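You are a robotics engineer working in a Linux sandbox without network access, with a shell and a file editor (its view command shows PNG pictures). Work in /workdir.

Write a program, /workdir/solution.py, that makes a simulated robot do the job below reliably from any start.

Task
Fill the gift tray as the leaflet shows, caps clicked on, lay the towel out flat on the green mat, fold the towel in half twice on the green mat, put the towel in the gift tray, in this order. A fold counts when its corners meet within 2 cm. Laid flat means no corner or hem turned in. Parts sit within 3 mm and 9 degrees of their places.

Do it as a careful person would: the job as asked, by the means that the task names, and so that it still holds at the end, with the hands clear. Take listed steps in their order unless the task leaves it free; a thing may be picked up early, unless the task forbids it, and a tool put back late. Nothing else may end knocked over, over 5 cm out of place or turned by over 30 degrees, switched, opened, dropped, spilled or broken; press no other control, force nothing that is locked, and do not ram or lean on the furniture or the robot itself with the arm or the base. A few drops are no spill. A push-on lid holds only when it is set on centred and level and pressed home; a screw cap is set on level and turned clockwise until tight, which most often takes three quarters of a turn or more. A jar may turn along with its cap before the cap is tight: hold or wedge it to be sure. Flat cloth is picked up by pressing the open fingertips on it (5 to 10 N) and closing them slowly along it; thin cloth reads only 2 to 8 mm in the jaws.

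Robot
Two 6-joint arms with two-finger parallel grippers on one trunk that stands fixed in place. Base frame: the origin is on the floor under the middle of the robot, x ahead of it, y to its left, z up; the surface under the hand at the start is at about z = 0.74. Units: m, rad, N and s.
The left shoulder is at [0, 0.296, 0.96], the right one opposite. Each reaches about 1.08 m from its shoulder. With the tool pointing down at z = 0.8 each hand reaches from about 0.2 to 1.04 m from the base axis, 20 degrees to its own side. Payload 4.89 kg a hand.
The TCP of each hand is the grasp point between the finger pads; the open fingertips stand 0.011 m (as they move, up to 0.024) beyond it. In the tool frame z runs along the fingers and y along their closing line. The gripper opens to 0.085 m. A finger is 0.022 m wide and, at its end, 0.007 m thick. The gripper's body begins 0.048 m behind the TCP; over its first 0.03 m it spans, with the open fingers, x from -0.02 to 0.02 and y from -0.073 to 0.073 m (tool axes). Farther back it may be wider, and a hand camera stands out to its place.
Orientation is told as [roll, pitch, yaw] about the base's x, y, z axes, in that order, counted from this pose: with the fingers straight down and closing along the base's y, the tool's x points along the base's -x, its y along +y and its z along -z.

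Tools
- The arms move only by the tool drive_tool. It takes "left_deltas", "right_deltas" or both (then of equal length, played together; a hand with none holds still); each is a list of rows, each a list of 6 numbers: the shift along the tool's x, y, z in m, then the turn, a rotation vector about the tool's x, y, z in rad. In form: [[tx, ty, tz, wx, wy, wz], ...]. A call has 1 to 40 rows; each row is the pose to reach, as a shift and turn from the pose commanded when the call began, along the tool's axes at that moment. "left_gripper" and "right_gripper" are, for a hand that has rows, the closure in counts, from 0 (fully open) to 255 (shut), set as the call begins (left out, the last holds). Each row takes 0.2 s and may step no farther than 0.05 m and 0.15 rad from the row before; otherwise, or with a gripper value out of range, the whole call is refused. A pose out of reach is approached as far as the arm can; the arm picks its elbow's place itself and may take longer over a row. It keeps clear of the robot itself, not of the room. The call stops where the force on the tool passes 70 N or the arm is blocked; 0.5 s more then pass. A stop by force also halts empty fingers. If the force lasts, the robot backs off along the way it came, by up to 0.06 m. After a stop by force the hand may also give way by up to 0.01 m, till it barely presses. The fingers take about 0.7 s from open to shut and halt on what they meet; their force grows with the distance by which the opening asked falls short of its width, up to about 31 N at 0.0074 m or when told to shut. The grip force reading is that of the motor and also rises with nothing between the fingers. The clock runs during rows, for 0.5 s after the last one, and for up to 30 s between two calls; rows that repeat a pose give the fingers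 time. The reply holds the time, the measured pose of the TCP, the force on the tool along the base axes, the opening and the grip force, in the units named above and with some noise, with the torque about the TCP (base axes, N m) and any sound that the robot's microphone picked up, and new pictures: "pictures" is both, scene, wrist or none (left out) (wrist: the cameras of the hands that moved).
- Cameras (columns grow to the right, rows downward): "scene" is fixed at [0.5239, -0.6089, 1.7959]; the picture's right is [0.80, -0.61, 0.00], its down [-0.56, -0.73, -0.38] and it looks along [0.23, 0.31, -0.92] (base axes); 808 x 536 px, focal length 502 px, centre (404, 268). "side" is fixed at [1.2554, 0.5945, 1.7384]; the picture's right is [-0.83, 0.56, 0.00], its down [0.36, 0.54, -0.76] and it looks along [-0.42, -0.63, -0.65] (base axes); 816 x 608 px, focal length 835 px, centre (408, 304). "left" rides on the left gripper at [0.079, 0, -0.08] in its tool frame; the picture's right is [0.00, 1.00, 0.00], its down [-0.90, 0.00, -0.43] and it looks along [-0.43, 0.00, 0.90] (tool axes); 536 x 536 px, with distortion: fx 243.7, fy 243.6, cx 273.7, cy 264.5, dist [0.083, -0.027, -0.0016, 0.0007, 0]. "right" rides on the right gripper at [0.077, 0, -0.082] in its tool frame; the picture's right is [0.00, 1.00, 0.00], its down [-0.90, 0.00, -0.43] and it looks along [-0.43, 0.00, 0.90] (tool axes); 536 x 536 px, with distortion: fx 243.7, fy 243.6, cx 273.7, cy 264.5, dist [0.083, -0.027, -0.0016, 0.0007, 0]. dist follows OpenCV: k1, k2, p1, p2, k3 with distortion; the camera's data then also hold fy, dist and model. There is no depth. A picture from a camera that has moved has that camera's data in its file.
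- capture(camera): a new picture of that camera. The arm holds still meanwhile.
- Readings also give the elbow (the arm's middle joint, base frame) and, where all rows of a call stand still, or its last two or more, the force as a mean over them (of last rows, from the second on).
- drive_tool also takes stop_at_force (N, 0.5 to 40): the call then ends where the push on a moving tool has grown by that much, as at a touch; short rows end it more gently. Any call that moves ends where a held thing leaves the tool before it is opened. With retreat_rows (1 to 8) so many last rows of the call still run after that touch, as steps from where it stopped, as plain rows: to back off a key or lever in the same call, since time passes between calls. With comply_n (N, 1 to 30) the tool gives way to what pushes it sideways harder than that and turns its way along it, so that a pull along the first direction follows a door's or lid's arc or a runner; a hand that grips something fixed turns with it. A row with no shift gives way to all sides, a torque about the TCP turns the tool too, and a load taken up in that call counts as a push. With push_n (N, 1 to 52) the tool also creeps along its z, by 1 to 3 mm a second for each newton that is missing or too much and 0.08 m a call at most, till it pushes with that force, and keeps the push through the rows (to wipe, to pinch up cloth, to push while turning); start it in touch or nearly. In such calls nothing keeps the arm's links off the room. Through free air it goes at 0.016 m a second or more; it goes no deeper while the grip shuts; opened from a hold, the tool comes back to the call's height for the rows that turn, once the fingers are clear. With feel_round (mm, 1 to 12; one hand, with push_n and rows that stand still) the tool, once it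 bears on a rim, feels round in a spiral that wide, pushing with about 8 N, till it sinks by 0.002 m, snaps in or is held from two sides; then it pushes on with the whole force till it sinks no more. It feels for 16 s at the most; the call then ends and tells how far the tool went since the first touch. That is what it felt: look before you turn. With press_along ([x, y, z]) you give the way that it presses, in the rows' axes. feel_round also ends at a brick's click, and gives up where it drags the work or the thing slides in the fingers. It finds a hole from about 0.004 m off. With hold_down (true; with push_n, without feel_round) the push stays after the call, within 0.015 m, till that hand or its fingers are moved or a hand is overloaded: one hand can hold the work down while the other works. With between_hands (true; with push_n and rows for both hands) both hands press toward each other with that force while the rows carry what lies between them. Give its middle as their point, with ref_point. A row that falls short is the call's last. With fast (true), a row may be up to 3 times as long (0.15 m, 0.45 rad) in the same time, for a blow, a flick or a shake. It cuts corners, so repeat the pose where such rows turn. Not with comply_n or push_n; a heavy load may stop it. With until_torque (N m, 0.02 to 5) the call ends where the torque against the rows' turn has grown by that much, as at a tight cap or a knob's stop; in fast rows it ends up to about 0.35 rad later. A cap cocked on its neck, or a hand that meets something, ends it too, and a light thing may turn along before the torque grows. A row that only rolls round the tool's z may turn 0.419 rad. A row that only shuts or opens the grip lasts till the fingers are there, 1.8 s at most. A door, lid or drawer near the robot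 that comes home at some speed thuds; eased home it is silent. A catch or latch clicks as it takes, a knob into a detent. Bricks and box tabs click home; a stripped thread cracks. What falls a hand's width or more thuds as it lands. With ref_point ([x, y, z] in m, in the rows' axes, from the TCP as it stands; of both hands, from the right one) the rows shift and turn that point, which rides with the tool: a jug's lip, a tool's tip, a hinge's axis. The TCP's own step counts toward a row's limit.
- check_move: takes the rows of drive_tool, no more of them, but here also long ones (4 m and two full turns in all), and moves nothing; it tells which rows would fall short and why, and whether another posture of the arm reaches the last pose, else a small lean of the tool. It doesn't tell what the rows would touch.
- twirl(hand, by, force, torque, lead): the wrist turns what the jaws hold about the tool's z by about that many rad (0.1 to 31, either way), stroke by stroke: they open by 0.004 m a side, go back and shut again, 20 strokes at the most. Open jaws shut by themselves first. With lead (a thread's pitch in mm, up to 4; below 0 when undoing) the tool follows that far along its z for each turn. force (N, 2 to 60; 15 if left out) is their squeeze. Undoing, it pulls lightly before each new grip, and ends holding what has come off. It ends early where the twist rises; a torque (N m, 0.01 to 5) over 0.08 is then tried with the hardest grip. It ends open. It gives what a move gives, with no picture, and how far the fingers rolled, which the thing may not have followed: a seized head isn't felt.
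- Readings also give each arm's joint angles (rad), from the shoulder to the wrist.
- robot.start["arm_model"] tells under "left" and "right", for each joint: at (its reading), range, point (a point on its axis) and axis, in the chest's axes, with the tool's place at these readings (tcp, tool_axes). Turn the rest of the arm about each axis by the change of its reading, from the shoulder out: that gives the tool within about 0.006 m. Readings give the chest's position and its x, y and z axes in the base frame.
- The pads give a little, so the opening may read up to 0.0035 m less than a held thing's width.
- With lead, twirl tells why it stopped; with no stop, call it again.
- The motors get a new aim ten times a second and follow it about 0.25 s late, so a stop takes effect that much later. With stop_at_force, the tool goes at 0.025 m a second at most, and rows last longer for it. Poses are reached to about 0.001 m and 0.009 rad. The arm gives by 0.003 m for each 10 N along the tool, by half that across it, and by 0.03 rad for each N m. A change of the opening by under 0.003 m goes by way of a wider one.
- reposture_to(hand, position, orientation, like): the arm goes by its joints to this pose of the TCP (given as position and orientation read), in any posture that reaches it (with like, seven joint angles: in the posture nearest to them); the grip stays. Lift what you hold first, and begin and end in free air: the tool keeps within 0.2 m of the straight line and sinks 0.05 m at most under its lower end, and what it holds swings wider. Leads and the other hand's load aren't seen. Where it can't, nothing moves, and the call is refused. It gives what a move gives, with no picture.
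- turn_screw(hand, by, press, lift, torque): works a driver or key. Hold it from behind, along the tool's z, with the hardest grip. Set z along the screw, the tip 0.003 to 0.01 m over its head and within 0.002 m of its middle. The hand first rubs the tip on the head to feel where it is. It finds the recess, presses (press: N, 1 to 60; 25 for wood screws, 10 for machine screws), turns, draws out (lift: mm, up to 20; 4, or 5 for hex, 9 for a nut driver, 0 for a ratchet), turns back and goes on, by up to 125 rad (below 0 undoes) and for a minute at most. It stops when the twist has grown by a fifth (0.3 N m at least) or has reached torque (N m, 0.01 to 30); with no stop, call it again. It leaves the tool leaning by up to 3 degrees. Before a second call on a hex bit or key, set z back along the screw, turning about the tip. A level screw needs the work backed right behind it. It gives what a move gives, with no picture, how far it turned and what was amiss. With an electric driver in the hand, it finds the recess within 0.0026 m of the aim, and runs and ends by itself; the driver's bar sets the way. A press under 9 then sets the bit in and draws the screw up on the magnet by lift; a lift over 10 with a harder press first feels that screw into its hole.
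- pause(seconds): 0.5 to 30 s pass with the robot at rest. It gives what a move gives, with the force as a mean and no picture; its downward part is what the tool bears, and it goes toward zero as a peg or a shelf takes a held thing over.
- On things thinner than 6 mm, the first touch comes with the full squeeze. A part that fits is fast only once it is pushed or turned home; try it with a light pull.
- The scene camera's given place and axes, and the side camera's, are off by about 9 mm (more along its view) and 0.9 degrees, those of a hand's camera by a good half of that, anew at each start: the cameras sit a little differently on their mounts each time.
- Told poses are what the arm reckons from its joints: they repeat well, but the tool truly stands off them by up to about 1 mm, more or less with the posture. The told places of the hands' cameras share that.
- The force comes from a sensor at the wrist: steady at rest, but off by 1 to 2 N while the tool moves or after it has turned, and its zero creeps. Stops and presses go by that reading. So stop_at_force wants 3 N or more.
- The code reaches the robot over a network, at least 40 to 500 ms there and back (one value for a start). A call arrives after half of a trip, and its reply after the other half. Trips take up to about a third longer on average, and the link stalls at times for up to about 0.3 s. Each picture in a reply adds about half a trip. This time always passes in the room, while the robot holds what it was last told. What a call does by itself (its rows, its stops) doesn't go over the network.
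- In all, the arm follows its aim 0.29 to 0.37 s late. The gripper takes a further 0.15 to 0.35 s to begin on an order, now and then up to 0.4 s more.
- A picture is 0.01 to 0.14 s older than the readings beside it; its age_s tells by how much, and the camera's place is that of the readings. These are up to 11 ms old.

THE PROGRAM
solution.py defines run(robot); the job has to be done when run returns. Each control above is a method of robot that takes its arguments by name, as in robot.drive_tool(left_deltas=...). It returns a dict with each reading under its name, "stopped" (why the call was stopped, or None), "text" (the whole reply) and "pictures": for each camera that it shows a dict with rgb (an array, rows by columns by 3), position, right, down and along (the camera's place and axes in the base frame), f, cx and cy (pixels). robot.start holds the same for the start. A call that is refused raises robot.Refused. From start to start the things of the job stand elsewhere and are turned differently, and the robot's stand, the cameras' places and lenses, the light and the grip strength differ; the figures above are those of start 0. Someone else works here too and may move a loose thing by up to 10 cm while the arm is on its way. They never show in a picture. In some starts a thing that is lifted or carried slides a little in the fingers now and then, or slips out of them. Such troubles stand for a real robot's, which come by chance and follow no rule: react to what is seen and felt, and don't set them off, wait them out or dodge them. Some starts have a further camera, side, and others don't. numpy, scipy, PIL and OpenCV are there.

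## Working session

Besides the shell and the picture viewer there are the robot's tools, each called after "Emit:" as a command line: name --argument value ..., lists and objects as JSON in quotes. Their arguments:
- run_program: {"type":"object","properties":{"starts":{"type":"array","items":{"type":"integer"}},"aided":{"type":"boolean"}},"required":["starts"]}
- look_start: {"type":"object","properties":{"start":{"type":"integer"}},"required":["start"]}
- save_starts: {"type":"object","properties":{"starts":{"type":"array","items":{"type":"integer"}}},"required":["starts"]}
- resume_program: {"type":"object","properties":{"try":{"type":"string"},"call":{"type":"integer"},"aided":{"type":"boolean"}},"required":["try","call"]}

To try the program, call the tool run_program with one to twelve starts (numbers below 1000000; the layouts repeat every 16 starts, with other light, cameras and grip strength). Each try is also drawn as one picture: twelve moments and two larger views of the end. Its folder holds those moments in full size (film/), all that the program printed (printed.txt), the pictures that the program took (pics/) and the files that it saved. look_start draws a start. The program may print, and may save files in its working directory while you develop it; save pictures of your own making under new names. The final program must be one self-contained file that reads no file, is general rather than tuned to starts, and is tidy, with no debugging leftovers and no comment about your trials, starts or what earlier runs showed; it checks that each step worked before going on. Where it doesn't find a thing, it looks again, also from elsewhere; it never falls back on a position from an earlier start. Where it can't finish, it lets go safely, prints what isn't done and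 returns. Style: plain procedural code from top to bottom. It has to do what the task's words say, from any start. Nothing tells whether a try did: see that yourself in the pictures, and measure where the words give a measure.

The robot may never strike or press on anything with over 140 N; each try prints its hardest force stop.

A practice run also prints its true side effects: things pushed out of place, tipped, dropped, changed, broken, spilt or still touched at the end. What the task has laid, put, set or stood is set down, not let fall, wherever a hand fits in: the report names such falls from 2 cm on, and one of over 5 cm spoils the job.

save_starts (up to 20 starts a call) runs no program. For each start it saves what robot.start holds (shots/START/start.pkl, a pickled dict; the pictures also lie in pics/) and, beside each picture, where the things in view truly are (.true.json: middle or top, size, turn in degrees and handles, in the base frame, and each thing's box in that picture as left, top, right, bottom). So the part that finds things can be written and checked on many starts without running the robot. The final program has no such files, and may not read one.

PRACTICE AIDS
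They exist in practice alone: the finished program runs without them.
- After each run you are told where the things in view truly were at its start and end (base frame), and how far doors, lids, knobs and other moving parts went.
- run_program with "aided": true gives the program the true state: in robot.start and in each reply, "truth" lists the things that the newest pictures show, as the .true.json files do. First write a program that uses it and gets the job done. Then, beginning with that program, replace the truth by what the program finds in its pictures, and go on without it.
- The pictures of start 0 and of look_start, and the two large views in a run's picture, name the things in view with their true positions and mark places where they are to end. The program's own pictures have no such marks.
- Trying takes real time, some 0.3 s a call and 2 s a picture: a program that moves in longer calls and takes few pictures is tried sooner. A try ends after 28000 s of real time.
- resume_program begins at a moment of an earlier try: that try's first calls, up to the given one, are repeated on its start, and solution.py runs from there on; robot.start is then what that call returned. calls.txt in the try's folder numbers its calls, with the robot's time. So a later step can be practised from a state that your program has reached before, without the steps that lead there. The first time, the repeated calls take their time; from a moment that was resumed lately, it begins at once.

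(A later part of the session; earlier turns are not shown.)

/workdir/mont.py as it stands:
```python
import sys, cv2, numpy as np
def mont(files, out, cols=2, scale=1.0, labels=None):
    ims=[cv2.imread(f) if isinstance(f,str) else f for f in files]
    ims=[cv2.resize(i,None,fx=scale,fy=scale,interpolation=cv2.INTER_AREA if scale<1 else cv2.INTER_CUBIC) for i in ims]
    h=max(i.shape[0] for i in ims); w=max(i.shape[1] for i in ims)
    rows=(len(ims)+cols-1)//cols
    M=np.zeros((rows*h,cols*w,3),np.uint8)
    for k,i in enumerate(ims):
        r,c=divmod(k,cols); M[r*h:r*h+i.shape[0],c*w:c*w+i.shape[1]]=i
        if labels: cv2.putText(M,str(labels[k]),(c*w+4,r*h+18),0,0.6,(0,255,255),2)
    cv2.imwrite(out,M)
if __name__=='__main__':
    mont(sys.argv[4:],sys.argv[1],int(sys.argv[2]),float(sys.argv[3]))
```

View /workdir/v/a.png

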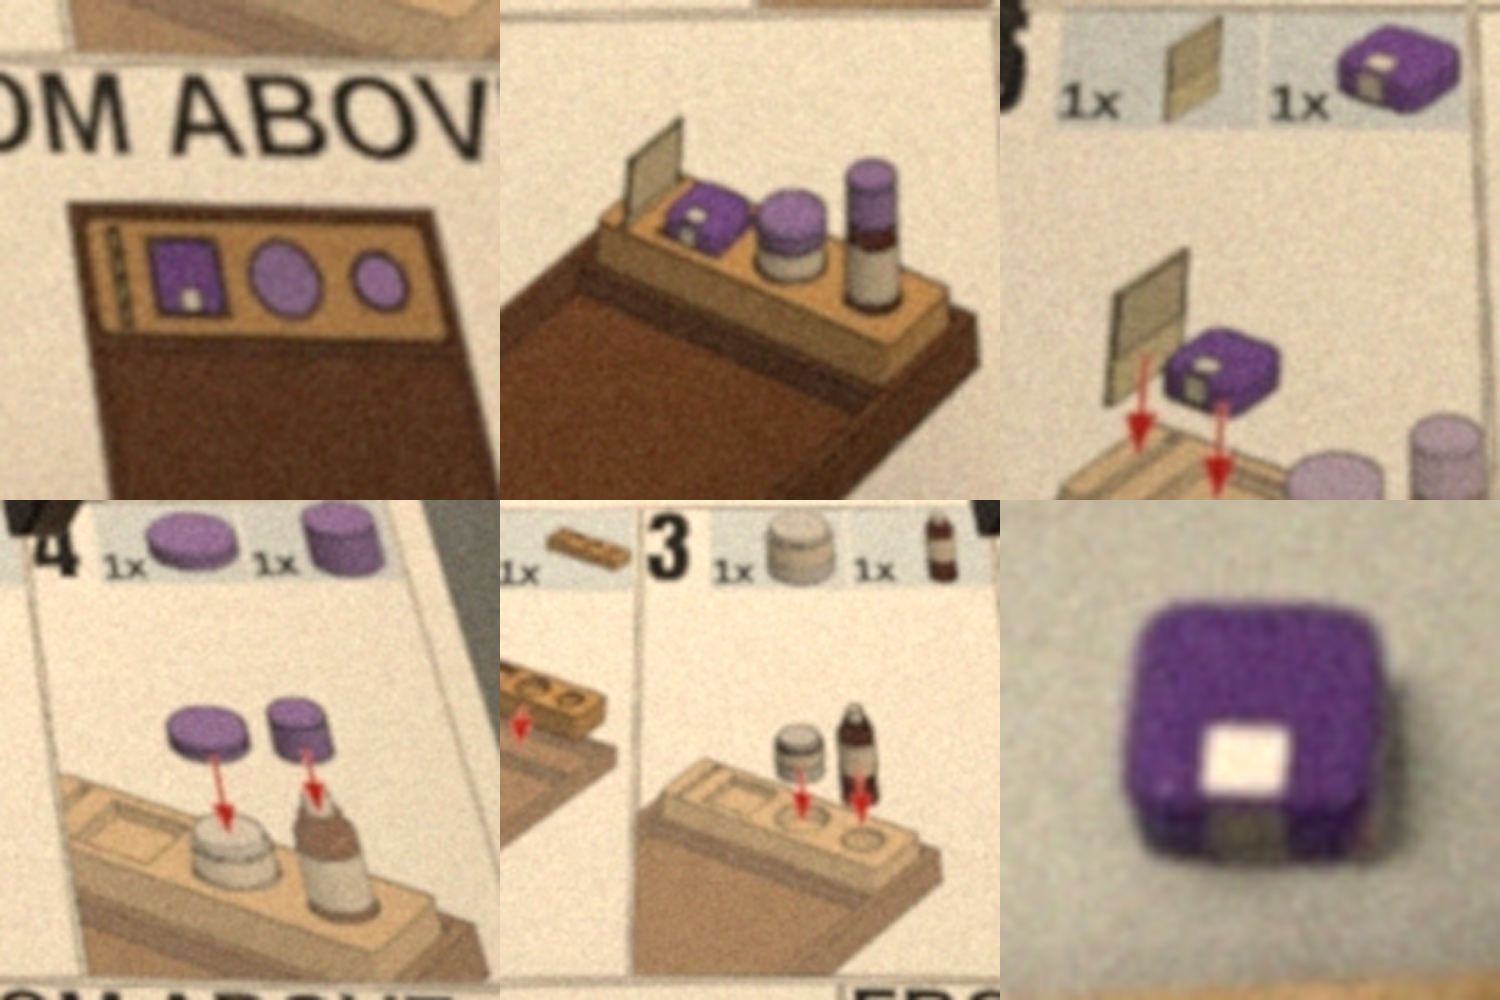

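Emit:
save_starts --starts '[16,17,18,19,20,21,22,23,24,25,26,27,28,29,30,31]'

```text
shots/16: start.pkl, pics/000_scene.true.json, pics/000_right.true.json, pics/000_left.true.json, pics/000_side.true.json
shots/17: start.pkl, pics/000_scene.true.json, pics/000_right.true.json, pics/000_left.true.json, pics/000_side.true.json
shots/18: start.pkl, pics/000_scene.true.json, pics/000_right.true.json, pics/000_left.true.json, pics/000_side.true.json
shots/19: start.pkl, pics/000_scene.true.json, pics/000_right.true.json, pics/000_left.true.json, pics/000_side.true.json
shots/20: start.pkl, pics/000_scene.true.json, pics/000_right.true.json, pics/000_left.true.json, pics/000_side.true.json
shots/21: start.pkl, pics/000_scene.true.json, pics/000_right.true.json, pics/000_left.true.json, pics/000_side.true.json
shots/22: start.pkl, pics/000_scene.true.json, pics/000_right.true.json, pics/000_left.true.json, pics/000_side.true.json
shots/23: start.pkl, pics/000_scene.true.json, pics/000_right.true.json, pics/000_left.true.json, pics/000_side.true.json
shots/24: start.pkl, pics/000_scene.true.json, pics/000_right.true.json, pics/000_left.true.json, pics/000_side.true.json
shots/25: start.pkl, pics/000_scene.true.json, pics/000_right.true.json, pics/000_left.true.json, pics/000_side.true.json
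shots/26: start.pkl, pics/000_scene.true.json, pics/000_right.true.json, pics/000_left.true.json, pics/000_side.true.json
shots/27: start.pkl, pics/000_scene.true.json, pics/000_right.true.json, pics/000_left.true.json, pics/000_side.true.json
shots/28: start.pkl, pics/000_scene.true.json, pics/000_right.true.json, pics/000_left.true.json, pics/000_side.true.json
shots/29: start.pkl, pics/000_scene.true.json, pics/000_right.true.json, pics/000_left.true.json, pics/000_side.true.json
shots/30: start.pkl, pics/000_scene.true.json, pics/000_right.true.json, pics/000_left.true.json, pics/000_side.true.json
shots/31: start.pkl, pics/000_scene.true.json, pics/000_right.true.json, pics/000_left.true.json, pics/000_side.true.json
```

```bash
cd /workdir; python3 - <<'E'
import json,pickle,numpy as np
def load(i):
    T={}
    for c in ['scene','left','right','side']:
        try:
            for t in json.load(open(f'/workdir/shots/{i}/pics/000_{c}.true.json'))['things']:
                T[t['name']+('_top' if 'top' in t else '')]=t
        except FileNotFoundError: pass
    return T,pickle.load(open(f'/workdir/shots/{i}/start.pkl','rb'))
for i in range(16):
    A,a=load(i);B,b=load(i+16)
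    md=max(np.abs(np.array(A[k].get('centre',A[k].get('top')))-B[k].get('centre',B[k].get('top'))).max() for k in A if k in B)
    print(i,round(md,3),np.abs(np.array(A['towel']['own_corners'])-B['towel']['own_corners']).max().round(3),a['right_position'],b['right_position'],a['pictures']['scene']['position'],b['pictures']['scene']['position'],b['pictures']['scene']['f'],b['pictures']['right']['f'],b['pictures']['right']['cx'],b['pictures']['right']['rgb'].shape,list(b['pictures']), np.round(b['pictures']['right']['position']-b['right_position'],4))
    print('    ',A['towel']['own_corners'])
E
python3 -c "
from mont import *
mont([f'shots/{i}/pics/000_scene.png' for i in range(16,32)],'v/a.png',4,0.5,list(range(16,32)))
mont([f'shots/{i}/pics/000_right.png' for i in range(12,32)],'v/b.png',5,0.6,list(range(12,32)))
"
```

```text
0 0.0 0.0 [0.5762, -0.4958, 1.0667] [0.4767, -0.4925, 1.0755] [ 0.5239 -0.6089  1.7959] [ 0.4407 -0.2319  1.8377] 693.6 243.7 273.7 (536, 536, 3) ['scene', 'right', 'left', 'side'] [-0.0771 -0.0002  0.0807]
     [[0.688, -0.082, 0.77], [0.635, -0.018, 0.743], [0.684, -0.01, 0.757], [0.85, -0.112, 0.75]]
1 0.0 0.0 [0.2999, -0.743, 0.9857] [0.518, -0.602, 1.0086] [ 0.482  -0.3216  1.9256] [ 0.5083 -0.3012  1.9025] 676.0 243.7 273.7 (536, 536, 3) ['scene', 'right', 'left', 'side'] [-0.0764 -0.0002  0.0803]
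     [[0.652, -0.103, 0.772], [0.629, -0.022, 0.743], [0.679, -0.021, 0.751], [0.788, -0.197, 0.755]]
2 0.0 0.0 [0.4594, -0.5699, 1.0408] [0.5376, -0.5698, 0.984] [ 0.4774 -0.5316  1.8284] [ 0.5372 -0.2591  1.8594] 685.2 243.7 273.7 (536, 536, 3) ['scene', 'right', 'left', 'side'] [-0.0772  0.0005  0.0808]
     [[0.653, -0.069, 0.771], [0.639, 0.015, 0.743], [0.703, 0.036, 0.782], [0.768, -0.171, 0.752]]
3 0.0 0.0 [0.2996, -0.7537, 0.983] [0.4022, -0.5316, 1.0422] [ 0.4503 -0.3263  1.8832] [ 0.4515 -0.6567  1.8144] 457.8 243.7 273.7 (536, 536, 3) ['scene', 'right', 'left', 'side'] [-0.0763 -0.0005  0.0806]
     [[0.669, -0.087, 0.769], [0.657, -0.01, 0.743], [0.71, -0.02, 0.754], [0.807, -0.193, 0.744]]
4 0.0 0.0 [0.4534, -0.4932, 0.9847] [0.3196, -0.7307, 1.0056] [ 0.5004 -0.1659  1.8455] [ 0.5466 -0.1712  1.9178] 678.2 243.7 273.7 (536, 536, 3) ['scene', 'right', 'left', 'side'] [-0.0773  0.0007  0.0804]
     [[0.734, -0.079, 0.744], [0.711, 0.072, 0.743], [0.769, 0.104, 0.781], [0.9, -0.063, 0.743]]
5 0.0 0.0 [0.3863, -0.878, 1.0421] [0.4568, -0.4851, 1.0877] [ 0.3301 -0.3506  1.9071] [ 0.5586 -0.4865  1.8273] 451.9 243.7 273.7 (536, 536, 3) ['scene', 'right', 'left', 'side'] [-0.077   0.0006  0.0805]
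     [[0.759, -0.184, 0.771], [0.726, -0.11, 0.743], [0.779, -0.092, 0.772], [0.89, -0.255, 0.751]]
6 0.0 0.0 [0.4403, -0.4884, 1.0356] [0.3829, -0.5304, 1.0461] [ 0.4902 -0.5099  1.8455] [ 0.6572 -0.2518  1.8857] 443.1 243.7 273.7 (536, 536, 3) ['scene', 'right', 'left', 'side'] [-0.0767 -0.0003  0.0806]
     [[0.66, -0.083, 0.77], [0.633, -0.006, 0.743], [0.69, 0.033, 0.766], [0.804, -0.162, 0.752]]
7 0.0 0.0 [0.4439, -0.5924, 1.0434] [0.5341, -0.5836, 1.0387] [ 0.4996 -0.2529  1.8513] [ 0.5311 -0.1721  1.847 ] 628.6 243.7 273.7 (536, 536, 3) ['scene', 'right', 'left', 'side'] [-0.0778 -0.0004  0.0805]
     [[0.706, -0.102, 0.77], [0.714, -0.018, 0.743], [0.761, -0.036, 0.752], [0.811, -0.228, 0.75]]
8 0.0 0.001 [0.4609, -0.6475, 1.0781] [0.4115, -0.5197, 1.087] [ 0.457  -0.4954  1.8303] [ 0.4127 -0.5317  1.8091] 472.7 243.7 273.7 (536, 536, 3) ['scene', 'right', 'left', 'side'] [-0.077  -0.0001  0.0806]
     [[0.7, -0.186, 0.771], [0.658, -0.116, 0.743], [0.708, -0.107, 0.753], [0.841, -0.254, 0.752]]
9 0.0 0.0 [0.4537, -0.5845, 1.0209] [0.4841, -0.4788, 1.0081] [ 0.343  -0.294   1.8695] [ 0.5124 -0.0943  1.894 ] 524.7 243.7 273.7 (536, 536, 3) ['scene', 'right', 'left', 'side'] [-0.0767 -0.0005  0.0808]
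     [[0.709, -0.053, 0.757], [0.699, 0.033, 0.743], [0.747, 0.031, 0.752], [0.891, -0.101, 0.746]]
10 0.0 0.0 [0.5218, -0.5472, 1.0913] [0.3349, -0.7364, 0.991] [ 0.4777 -0.342   1.8845] [ 0.5253 -0.3803  1.9371] 583.8 243.7 273.7 (536, 536, 3) ['scene', 'right', 'left', 'side'] [-0.0762 -0.0003  0.0803]
     [[0.759, 0.039, 0.769], [0.76, 0.113, 0.743], [0.807, 0.098, 0.753], [0.85, -0.099, 0.75]]
11 0.0 0.0 [0.3986, -0.8729, 1.0789] [0.5267, -0.5776, 1.065] [ 0.4131 -0.3069  1.9582] [ 0.4526 -0.2436  1.8659] 672.7 243.7 273.7 (536, 536, 3) ['scene', 'right', 'left', 'side'] [-0.0766 -0.0006  0.0803]
     [[0.73, -0.099, 0.773], [0.678, -0.036, 0.743], [0.732, -0.021, 0.754], [0.894, -0.12, 0.743]]
12 0.0 0.0 [0.4753, -0.5834, 0.9835] [0.4815, -0.525, 1.0358] [ 0.5141 -0.4388  1.8631] [ 0.5254 -0.2656  1.8695] 579.1 243.7 273.7 (536, 536, 3) ['scene', 'right', 'left', 'side'] [-0.0769  0.0007  0.0804]
     [[0.658, -0.105, 0.77], [0.605, -0.041, 0.743], [0.653, -0.031, 0.754], [0.817, -0.142, 0.752]]
13 0.0 0.0 [0.4323, -0.4703, 1.0614] [0.3059, -0.7509, 1.0041] [ 0.4858 -0.296   1.8664] [ 0.463  -0.433   1.8993] 521.8 243.7 273.7 (536, 536, 3) ['scene', 'right', 'left', 'side'] [-0.0774  0.0002  0.0804]
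     [[0.695, -0.04, 0.772], [0.674, 0.039, 0.743], [0.737, 0.04, 0.749], [0.83, -0.132, 0.749]]
14 0.0 0.0 [0.5402, -0.5111, 1.0162] [0.4782, -0.4722, 1.0027] [ 0.5789 -0.0373  1.8251] [ 0.3777 -0.4752  1.8002] 544.6 243.7 273.7 (536, 536, 3) ['scene', 'right', 'left', 'side'] [-0.0768 -0.0005  0.0807]
     [[0.685, -0.064, 0.763], [0.703, 0.014, 0.743], [0.753, -0.01, 0.753], [0.781, -0.212, 0.748]]
15 0.0 0.0 [0.5259, -0.5693, 1.0566] [0.3649, -0.8955, 1.0265] [ 0.7267 -0.2503  1.9156] [ 0.4803 -0.3993  1.9517] 580.9 243.7 273.7 (536, 536, 3) ['scene', 'right', 'left', 'side'] [-0.0766 -0.0006  0.0807]
     [[0.726, -0.09, 0.772], [0.72, -0.01, 0.743], [0.774, -0.032, 0.757], [0.823, -0.211, 0.754]]
```

View /workdir/v/a.png

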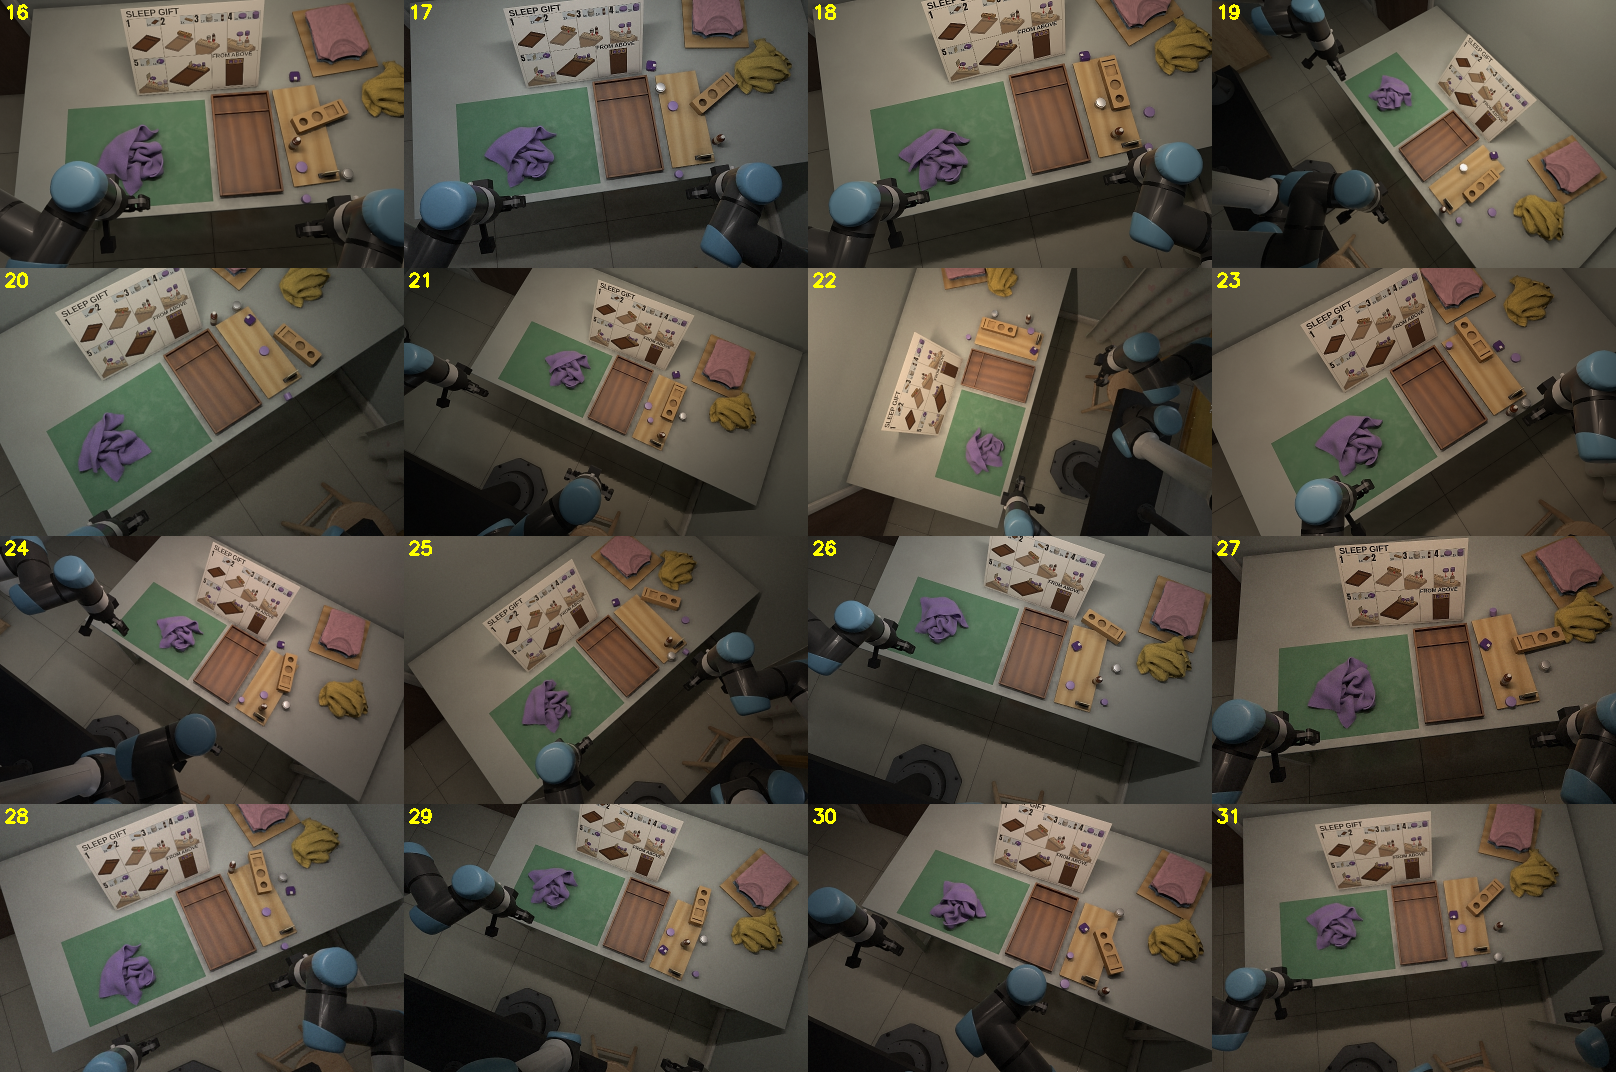

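View /workdir/v/b.png

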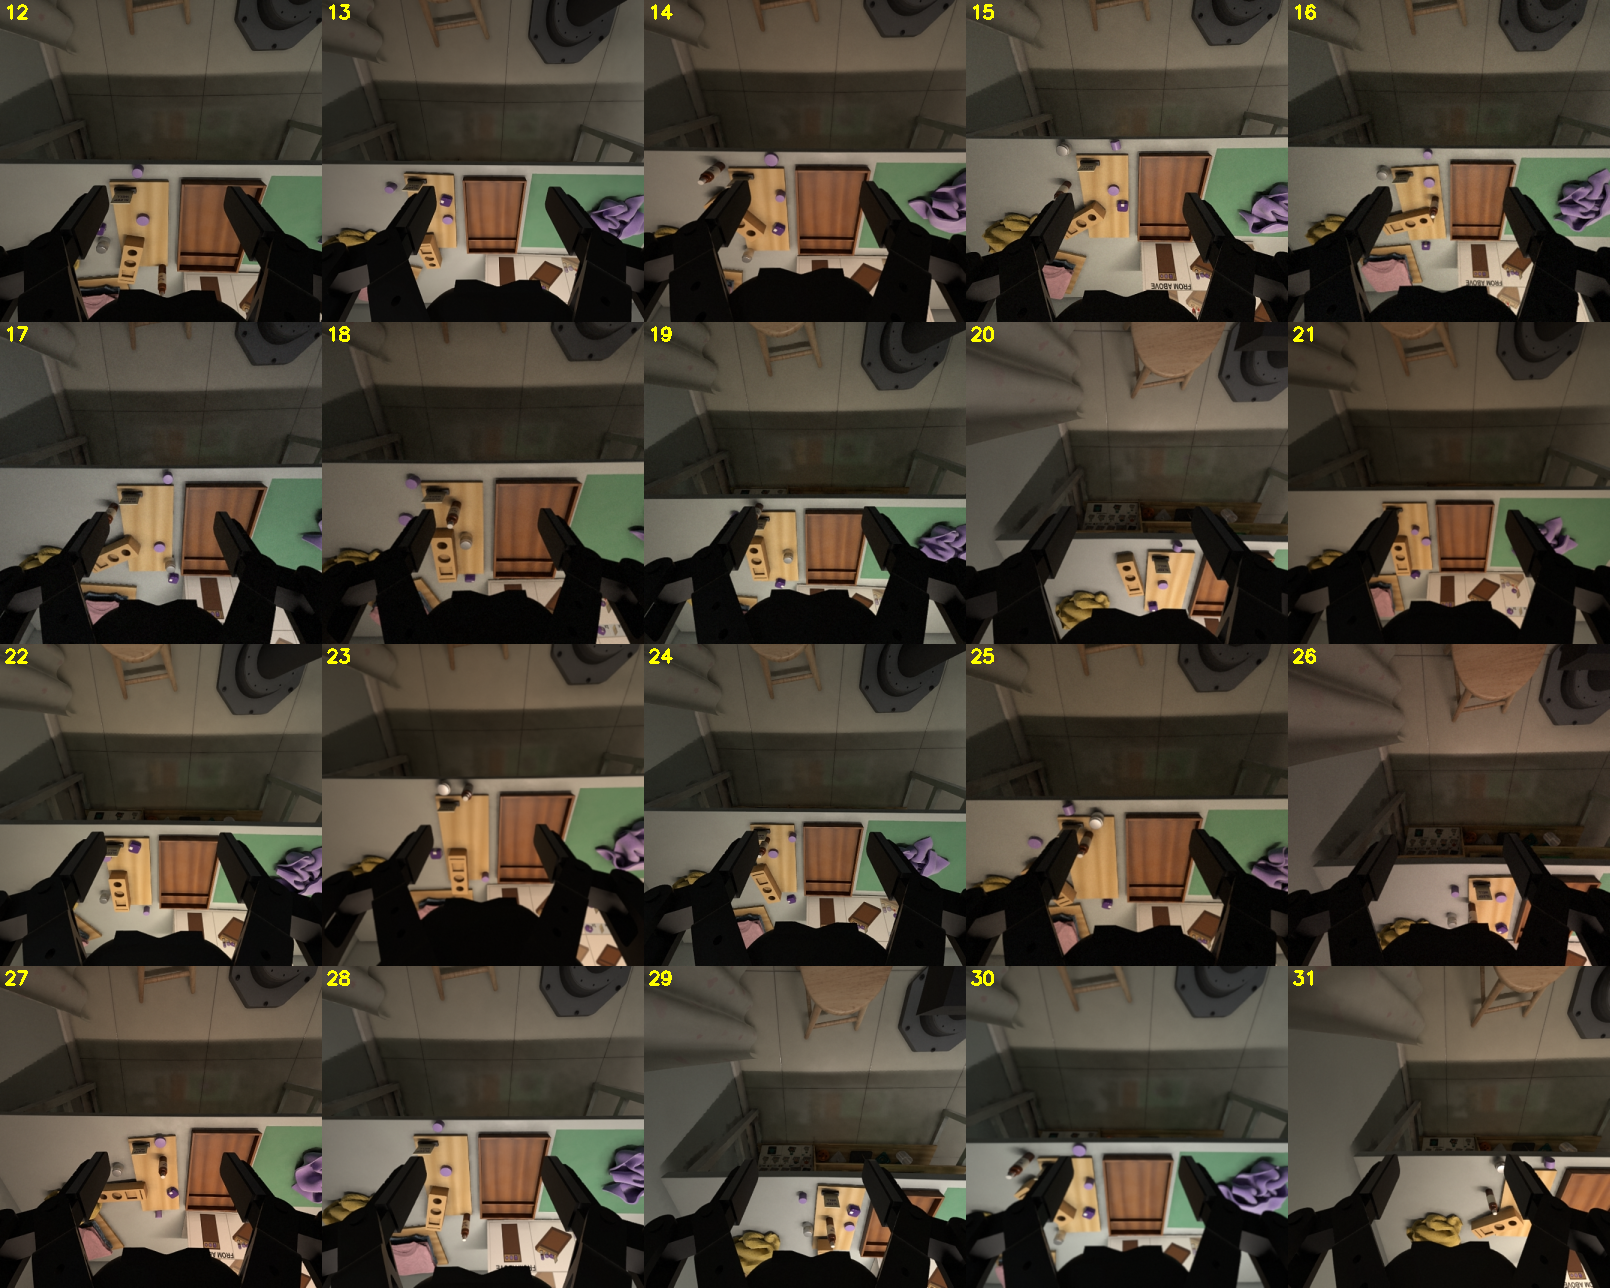

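```bash
cd /workdir; mkdir -p src; cat > src/motion.py <<'E'
import math

import cv2
import numpy as np
from scipy import ndimage, optimize, spatial
from scipy.spatial.transform import Rotation

# ---------------------------------------------------------------- geometry

TABLE = 0.74
UP = np.array([0.0, 0.0, 1.0])
TOOL_DOWN = np.diag([-1.0, 1.0, -1.0])
HANDS = ("left", "right")

state = {}


class GiveUp(Exception):
    """A step could not be finished."""


def vec(*values):
    return np.array(values, float)


def unit(v):
    return np.asarray(v, float) / (np.linalg.norm(v) + 1e-12)


def norm(v):
    return float(np.linalg.norm(v))


def wrap(angle, period=2 * math.pi):
    return (angle + period / 2) % period - period / 2


def heading(angle):
    return vec(math.cos(angle), math.sin(angle), 0.0)


def bearing(v):
    return math.atan2(v[1], v[0])


def at_height(point, z):
    return vec(point[0], point[1], z)


def turn(rotation_vector):
    return Rotation.from_rotvec(rotation_vector).as_matrix()


def turn_between(a, b):
    """Rotation vector, in base axes, that takes the axes a to the axes b."""
    return Rotation.from_matrix(b @ a.T).as_rotvec()


def hand_axes(yaw=0.0, lean=0.0):
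    """Tool axes with a level closing line; a positive lean points the fingers away from the camera's side."""
    return turn(UP * yaw) @ turn([0.0, -lean, 0.0]) @ TOOL_DOWN


def tip_length(opening):
    """How far the fingertips stand beyond the TCP; they swing on an arc as they close."""
    return math.sqrt(0.057 ** 2 - (opening / 2 - 0.0049) ** 2) - 0.0322


def counts(opening):
    return int(np.clip(round(255 * (1 - opening / 0.085)), 0, 255))


# ---------------------------------------------------------------- moving the arms

def note(reply):
    state["reply"] = reply
    return reply


def reading(hand, name):
    return np.array(state["reply"][hand + "_" + name], float)


def measured(hand):
    return reading(hand, "position"), Rotation.from_euler("xyz", reading(hand, "orientation")).as_matrix() @ TOOL_DOWN


def opening(hand):
    return float(reading(hand, "opening"))


def aim(hand):
    """The pose that the hand was last told to take."""
    return state["aim"][hand]


def drive(poses, grips=None, **options):
    """Play absolute poses, one per row, as calls of drive_tool; ends early when a call is stopped."""
    length = len(next(iter(poses.values())))
    for first in range(0, length, 40):
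        arguments = dict(options)
        for hand, rows in poses.items():
            p0, r0 = aim(hand)
            arguments[hand + "_deltas"] = [
                [float(x) for x in np.r_[r0.T @ (p - p0), r0.T @ turn_between(r0, r)]] for p, r in rows[first:first + 40]]
            if grips and hand in grips:
                arguments[hand + "_gripper"] = grips[hand]
        reply = note(state["robot"].drive_tool(**arguments))
        for hand, rows in poses.items():
            p, r = rows[first:first + 40][-1]
            seen_p, seen_r = measured(hand)
            yielded = reply["stopped"] or "push_n" in options or "comply_n" in options
            lost = norm(seen_p - p) > 0.006 or norm(turn_between(seen_r, r)) > 0.04
            state["aim"][hand] = (seen_p, seen_r) if yielded or lost else (p, r)
        if reply["stopped"]:
            break
    return reply


def travel(paths, step=0.045, rest=0, grips=None, turn_step=0.14, **options):
    """Go in straight lines through the waypoints of each hand, all hands in step."""
    rows = {hand: [] for hand in paths}
    here = {hand: aim(hand) for hand in paths}
    for goals in zip(*paths.values()):
        legs = {hand: (np.asarray(p, float) - here[hand][0], turn_between(here[hand][1], r))
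                for hand, (p, r) in zip(paths, goals)}
        count = int(max(max(norm(shift) / step, norm(spin) / turn_step) for shift, spin in legs.values())) + 1
        for hand, (shift, spin) in legs.items():
            p, r = here[hand]
            rows[hand] += [(p + shift * k / count, turn(spin * k / count) @ r) for k in range(1, count + 1)]
            here[hand] = rows[hand][-1]
    return drive({hand: rows[hand] + [here[hand]] * rest for hand in paths}, grips, **options)


def move(hand, point, axes=None, grip=None, **options):
    axes = aim(hand)[1] if axes is None else axes
    return travel({hand: [(point, axes)]}, grips=None if grip is None else {hand: grip}, **options)


def shift(hand, offset, **options):
    return move(hand, aim(hand)[0] + offset, **options)


def set_grip(hand, grip, rows=5, **options):
    return drive({hand: [aim(hand)] * rows}, {hand: grip}, **options)


def begin(robot):
    state.clear()
    state.update(robot=robot, reply=robot.start)
    state["aim"] = {hand: measured(hand) for hand in HANDS}
E
cat > src/dev.py <<'E'

import time as _time, pickle as _pickle
_T0=_time.time()
def truth(name, key='centre'):
    for t in state['reply'].get('truth') or []:
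        if t['name']==name and key in t: state.setdefault('truth',{})[name,key]=t
    return state['truth'][name,key]
def show(tag,hand=None):
    r=state['reply']
    s=f"[{tag}] t={r['time']} real={_time.time()-_T0:.0f} stop={r['stopped']}"
    for h in ([hand] if hand else HANDS):
        s+=f" | {h[0]} {r[h+'_position']} o={r[h+'_opening']} F={r[h+'_wrist_force']}"
    ex={k:v for k,v in r.items() if not any(k.startswith(a) for a in ('left','right','chest','truth','text','pictures','time','stopped','arm_model'))}
    print(s,ex or '')
def snap(cam):
    r=state['robot'].capture(camera=cam)
    if 'truth' in r:
        state['reply']=dict(state['reply'],truth=r['truth'])
    return r['pictures'][cam]
def towel_truth():
    t=truth('towel'); print('   towel',t['own_corners'],t['lies_open'],t['top_z']); return np.array(t['own_corners'])
E
cat > src/e1.py <<'E'

def run(robot):
    begin(robot)
    c=towel_truth()
    h='left'
    move(h,[0.66,0.13,0.80],hand_axes(0,0)); show('m',h)
    for g in (0,60,120,180,230,255):
        move(h,[0.66,0.15,0.775],grip=g,rest=5); show(f'g{g}',h)
        move(h,[0.66,0.15,0.74],stop_at_force=4,step=0.003); show('touch',h)
        shift(h,UP*0.02)
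    move(h,[0.66,0.15,0.90],grip=0)
    move(h,[0.78,-0.02,0.90],hand_axes(0,0),pictures='both',rest=2); show('look',h)
    p=c[1]+0.02*unit(at_height(truth('towel')['centre']-c[1],0))
    move(h,at_height(p,0.80),hand_axes(0,0),grip=counts(0.04),pictures='wrist',rest=2); show('above',h)
    move(h,at_height(p,0.75),stop_at_force=5,step=0.004); show('touch',h)
    set_grip(h,255,rows=8,push_n=7,pictures='wrist'); show('closed',h)
    shift(h,UP*0.1,step=0.02,pictures='both'); show('up',h); towel_truth()
    move(h,[0.72,-0.02,1.25],step=0.03,rest=5,pictures='both'); show('up',h); towel_truth()
    snap('side')
    move('right',[0.72,-0.36,1.05],hand_axes(math.pi/2,0.9),rest=2,pictures='both'); show('up'); towel_truth()
E
cat > build.sh <<'E'
#!/bin/sh
cd /workdir/src; cat "$@" > ../solution.py; python3 -m py_compile ../solution.py; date
E
chmod +x build.sh; ./build.sh motion.py dev.py e1.py
```

```text
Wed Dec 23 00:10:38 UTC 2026
```

Emit:
run_program --starts '[0]' --aided true

```text
start 0: the program ran to its end; ended at 63 s after 28 calls; force stops 0; side effects: none; picture: runs/004_start0/film.png
truly, at the start (base frame, m): cork insert middle [0.847, -0.646, 0.767], turned 107.0 degrees; mist bottle middle [0.756, -0.546, 0.791], turned 159.0 degrees; balm tin middle [0.651, -0.702, 0.756], turned 46.0 degrees; gift case middle [1.01, -0.596, 0.749], turned -92.0 degrees; gift card middle [0.654, -0.639, 0.777], turned -176.0 degrees; mist cap middle [0.584, -0.561, 0.751], turned -78.0 degrees; balm lid middle [0.684, -0.562, 0.757], turned 59.0 degrees; towel middle [0.761, -0.026, 0.76], its own corners [[0.688, -0.082, 0.77], [0.635, -0.018, 0.743], [0.684, -0.01, 0.757], [0.85, -0.112, 0.75]], 28% lying open; green mat top [0.775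, -0.04, 0.74], turned 90.0 degrees; gift tray top [0.753, -0.395, 0.746], turned -90.0 degrees; gift tray middle [0.785, -0.395, 0.752], turned -90.0 degrees; gift board middle [0.799, -0.595, 0.75], turned -176.0 degrees
truly, at the end (base frame, m): cork insert middle [0.847, -0.646, 0.767], turned 107.0 degrees; mist bottle middle [0.756, -0.546, 0.791], turned 159.0 degrees; balm tin middle [0.651, -0.702, 0.756], turned 46.0 degrees; gift case middle [1.01, -0.596, 0.749], turned -92.0 degrees; gift card middle [0.654, -0.639, 0.777], turned -176.0 degrees; mist cap middle [0.584, -0.561, 0.751], turned -78.0 degrees; balm lid middle [0.684, -0.562, 0.757], turned 59.0 degrees; towel middle [0.76, -0.027, 0.76], its own corners [[0.687, -0.084, 0.771], [0.633, -0.016, 0.743], [0.684, -0.01, 0.755], [0.85, -0.112, 0.75]], 28% lying open; green mat top [0.775, -0.04, 0.74], turned 90.0 degrees; gift tray top [0.753, -0.395, 0.746], turned -90.0 degrees; gift tray middle [0.785, -0.395, 0.752], turned -90.0 degrees; gift board middle [0.799, -0.595, 0.75], turned -176.0 degrees; gift leaflet middle [1.079, -0.253, 0.873], turned -90.0 degrees
in row 7 (left hand): the force on the tool changed by as much as was asked; the commanded pose now lies on the row's line, as far along as the tool got | l [0.6595, 0.1498, 0.7614] o=0.0451 F=[-0.8, -0.5, 1.6] 
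[g180] t=21.5 real=27 stop=None | l [0.6599, 0.1506, 0.7755] o=0.0252 F=[0.2, -0.3, 1.1] 
[touch] t=23.6 real=30 stop=stopped in row 6 (left hand): the force on the tool changed by as much as was asked; the commanded pose now lies on the row's line, as far along as the tool got | l [0.6596, 0.1506, 0.7636] o=0.0252 F=[0.8, -0.5, 0.6] 
[g230] t=26.8 real=34 stop=None | l [0.6603, 0.15, 0.7747] o=0.0087 F=[0.3, 0.0, 0.1] 
[touch] t=28.8 real=37 stop=stopped in row 6 (left hand): the force on the tool changed by as much as was asked; the commanded pose now lies on the row's line, as far along as the tool got | l [0.6603, 0.1501, 0.7641] o=0.0087 F=[-0.7, -0.3, 0.7] 
[g255] t=32.2 real=42 stop=None | l [0.6605, 0.1496, 0.7749] o=0.0 F=[0.0, 0.2, 0.3] 
[touch] t=34.3 real=44 stop=stopped in row 6 (left hand): the force on the tool changed by as much as was asked; the commanded pose now lies on the row's line, as far along as the tool got | l [0.6606, 0.1499, 0.7638] o=0.0 F=[-0.4, 0.4, -0.6] 
[look] t=39.5 real=53 stop=None | l [0.7794, -0.0203, 0.8999] o=0.0851 F=[-0.9, -0.6, -0.9] 
[above] t=41.8 real=56 stop=None | l [0.6543, -0.0198, 0.7998] o=0.0395 F=[-0.1, -0.7, -0.4] 
[touch] t=45.1 real=64 stop=stopped in row 11 (left hand): the force on the tool changed by as much as was asked; the commanded pose now lies on the row's line, as far along as the tool got | l [0.6552, -0.0201, 0.7659] o=0.04 F=[-0.3, -0.2, 2.5] 
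[closed] t=52.4 real=89 stop=None | l [0.6546, -0.0201, 0.7669] o=0.0028 F=[0.0, -0.9, 6.8] 
[up] t=53.9 real=96 stop=stopped in row 3 (left hand): the held thing left the tool; the commanded pose is now the measured one | l [0.6555, -0.0195, 0.7882] o=0.0 F=[-0.5, 0.4, 0.0] 
   towel [[0.687, -0.084, 0.771], [0.633, -0.016, 0.743], [0.684, -0.01, 0.755], [0.85, -0.112, 0.75]] 0.28 0.798
[up] t=58.1 real=104 stop=None | l [0.7077, -0.0191, 1.1881] o=0.0 F=[0.6, -0.1, -0.1] 
   towel [[0.687, -0.084, 0.771], [0.633, -0.016, 0.743], [0.684, -0.01, 0.755], [0.85, -0.112, 0.75]] 0.28 0.798
[up] t=62.8 real=115 stop=None | l [0.7079, -0.0189, 1.188] o=0.0 F=[0.8, 0.1, -0.9] | r [0.7197, -0.3599, 1.0495] o=0.0851 F=[0.7, 1.8, 3.0] 
   towel [[0.687, -0.084, 0.771], [0.633, -0.016, 0.743], [0.684, -0.01, 0.755], [0.85, -0.112, 0.75]] 0.28 0.798
```

```bash
cd /workdir; cat runs/003_start0/printed.txt | head -14; ls runs/003_start0/pics/*.png
```

```text
cat: runs/003_start0/printed.txt: No such file or directory
ls: cannot access 'runs/003_start0/pics/*.png': No such file or directory
```

```bash
cd /workdir; ls runs; cut -c1-60,180- runs/004_start0/printed.txt | head -9; cd runs/004_start0/pics; ls *.png; cd /workdir; python3 -c "
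from mont import *
import glob
f=sorted(glob.glob('runs/004_start0/pics/0*_left.png'))[1:5]
mont(f,'v/a.png',2,1.3,[x[-13:-9] for x in f])
"
```

```text
002_start0
004_start0
   towel [[0.688, -0.082, 0.77], [0.635, -0.018, 0.743], [0.
[m] t=2.2 real=3 stop=None | l [0.66, 0.13, 0.8003] o=0.0851
[g0] t=4.3 real=5 stop=None | l [0.6594, 0.15, 0.7747] o=0.0
[touch] t=7.2 real=8 stop=stopped in row 10 (left hand): thetool got | l [0.6593, 0.1497, 0.7508] o=0.0851 F=[-0.1, -0.4, 1.4] 
[g60] t=10.4 real=13 stop=None | l [0.6608, 0.1501, 0.7748] 
[touch] t=12.8 real=15 stop=stopped in row 8 (left hand): th tool got | l [0.661, 0.15, 0.7575] o=0.0652 F=[0.6, -1.1, 1.3] 
[g120] t=16.0 real=20 stop=None | l [0.6595, 0.15, 0.7752] o
[touch] t=18.2 real=22 stop=stopped in row 7 (left hand): th tool got | l [0.6595, 0.1498, 0.7614] o=0.0451 F=[-0.8, -0.5, 1.6] 
[g180] t=21.5 real=27 stop=None | l [0.6599, 0.1506, 0.7755]
000_left.png
000_right.png
000_scene.png
000_side.png
027_left.png
027_scene.png
028_left.png
031_left.png
033_left.png
033_scene.png
034_left.png
034_scene.png
035_side.png
036_right.png
036_scene.png
```

View /workdir/v/a.png

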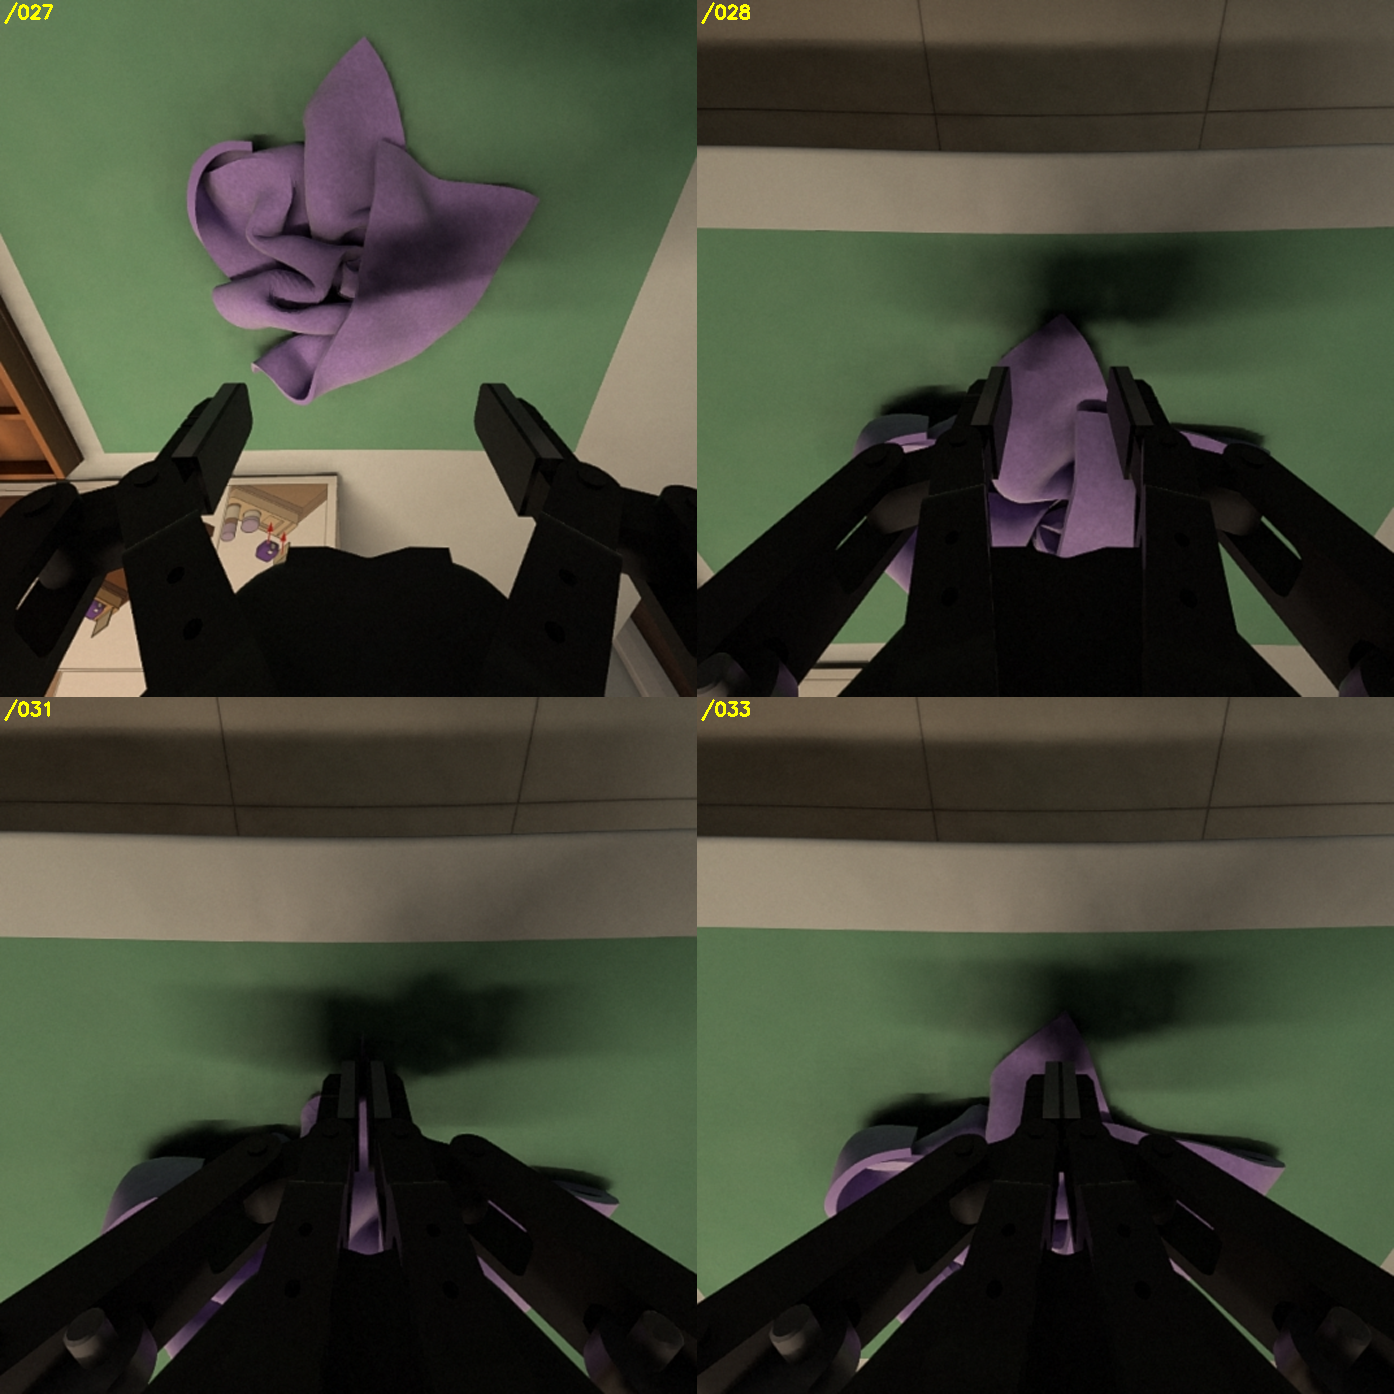

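```bash
cd /workdir; python3 - <<'E'
s=open('src/motion.py').read()
s=s.replace('''    return math.sqrt(0.057 ** 2 - (opening / 2 - 0.0049) ** 2) - 0.0322
''','''    return float(np.interp(opening, [0.0, 0.009, 0.025, 0.045, 0.065, 0.085],
                           [0.0238, 0.0241, 0.0236, 0.0214, 0.0175, 0.0108]))
''')
open('src/motion.py','w').write(s)
s=open('src/dev.py').read()
s=s.replace("stop={r['stopped']}","stop={(r['stopped'] or '')[11:62]}")
s+='''
_TINS={0:(0.651,-0.702),1:(0.899,-0.581),2:(0.79,-0.623),3:(0.794,-0.605),4:(1.025,-0.635),5:(0.855,-0.754),6:(0.895,-0.754),7:(0.59,-0.694),8:(0.75,-0.76),9:(0.617,-0.568),10:(0.875,-0.735),11:(0.812,-0.735),12:(0.841,-0.773),13:(0.804,-0.752),14:(1.003,-0.718),15:(0.594,-0.75)}
def layout():
    c=truth('balm tin')['centre']
    return min(_TINS,key=lambda k:norm(np.array(_TINS[k])-c[:2]))
'''
open('src/dev.py','w').write(s)
E
cat > src/e1.py <<'E'

def run(robot):
    begin(robot)
    L=layout()
    c=towel_truth()
    h='left'
    w,inset,steps,F={0:(0.04,0.02,8,7),1:(0.06,0.03,1,7),2:(0.06,0.03,10,7),3:(0.05,0.025,3,10)}[L]
    d=unit(at_height(truth('towel')['centre']-c[1],0))
    p=c[1]+inset*d
    move(h,at_height(p,0.80),hand_axes(bearing(d),0),grip=counts(w),pictures='wrist',rest=2); show('above',h)
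    move(h,at_height(p,0.775))
    move(h,at_height(p,0.75),stop_at_force=5,step=0.004); show('touch',h)
    set_grip(h,counts(w),rows=3,push_n=F); show('press',h)
    for k in range(steps):
        set_grip(h,counts(w*(1-(k+1)/steps)),rows=2,push_n=F); show('closing',h)
    set_grip(h,255,rows=3,pictures='wrist'); show('closed',h)
    shift(h,UP*0.05,step=0.01,pictures='wrist'); show('up',h); towel_truth()
    if opening(h)<0.001: return
    move(h,[0.68,-0.02,1.2],hand_axes(0,0.3),step=0.03,rest=5,pictures='both'); show('up',h); towel_truth()
    snap('side')
    move('right',[0.68,-0.3,1.0],hand_axes(math.pi/2,0.9),rest=2,pictures='both'); show('up'); towel_truth()
E
./build.sh motion.py dev.py e1.py
```

```text
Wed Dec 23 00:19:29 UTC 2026
```

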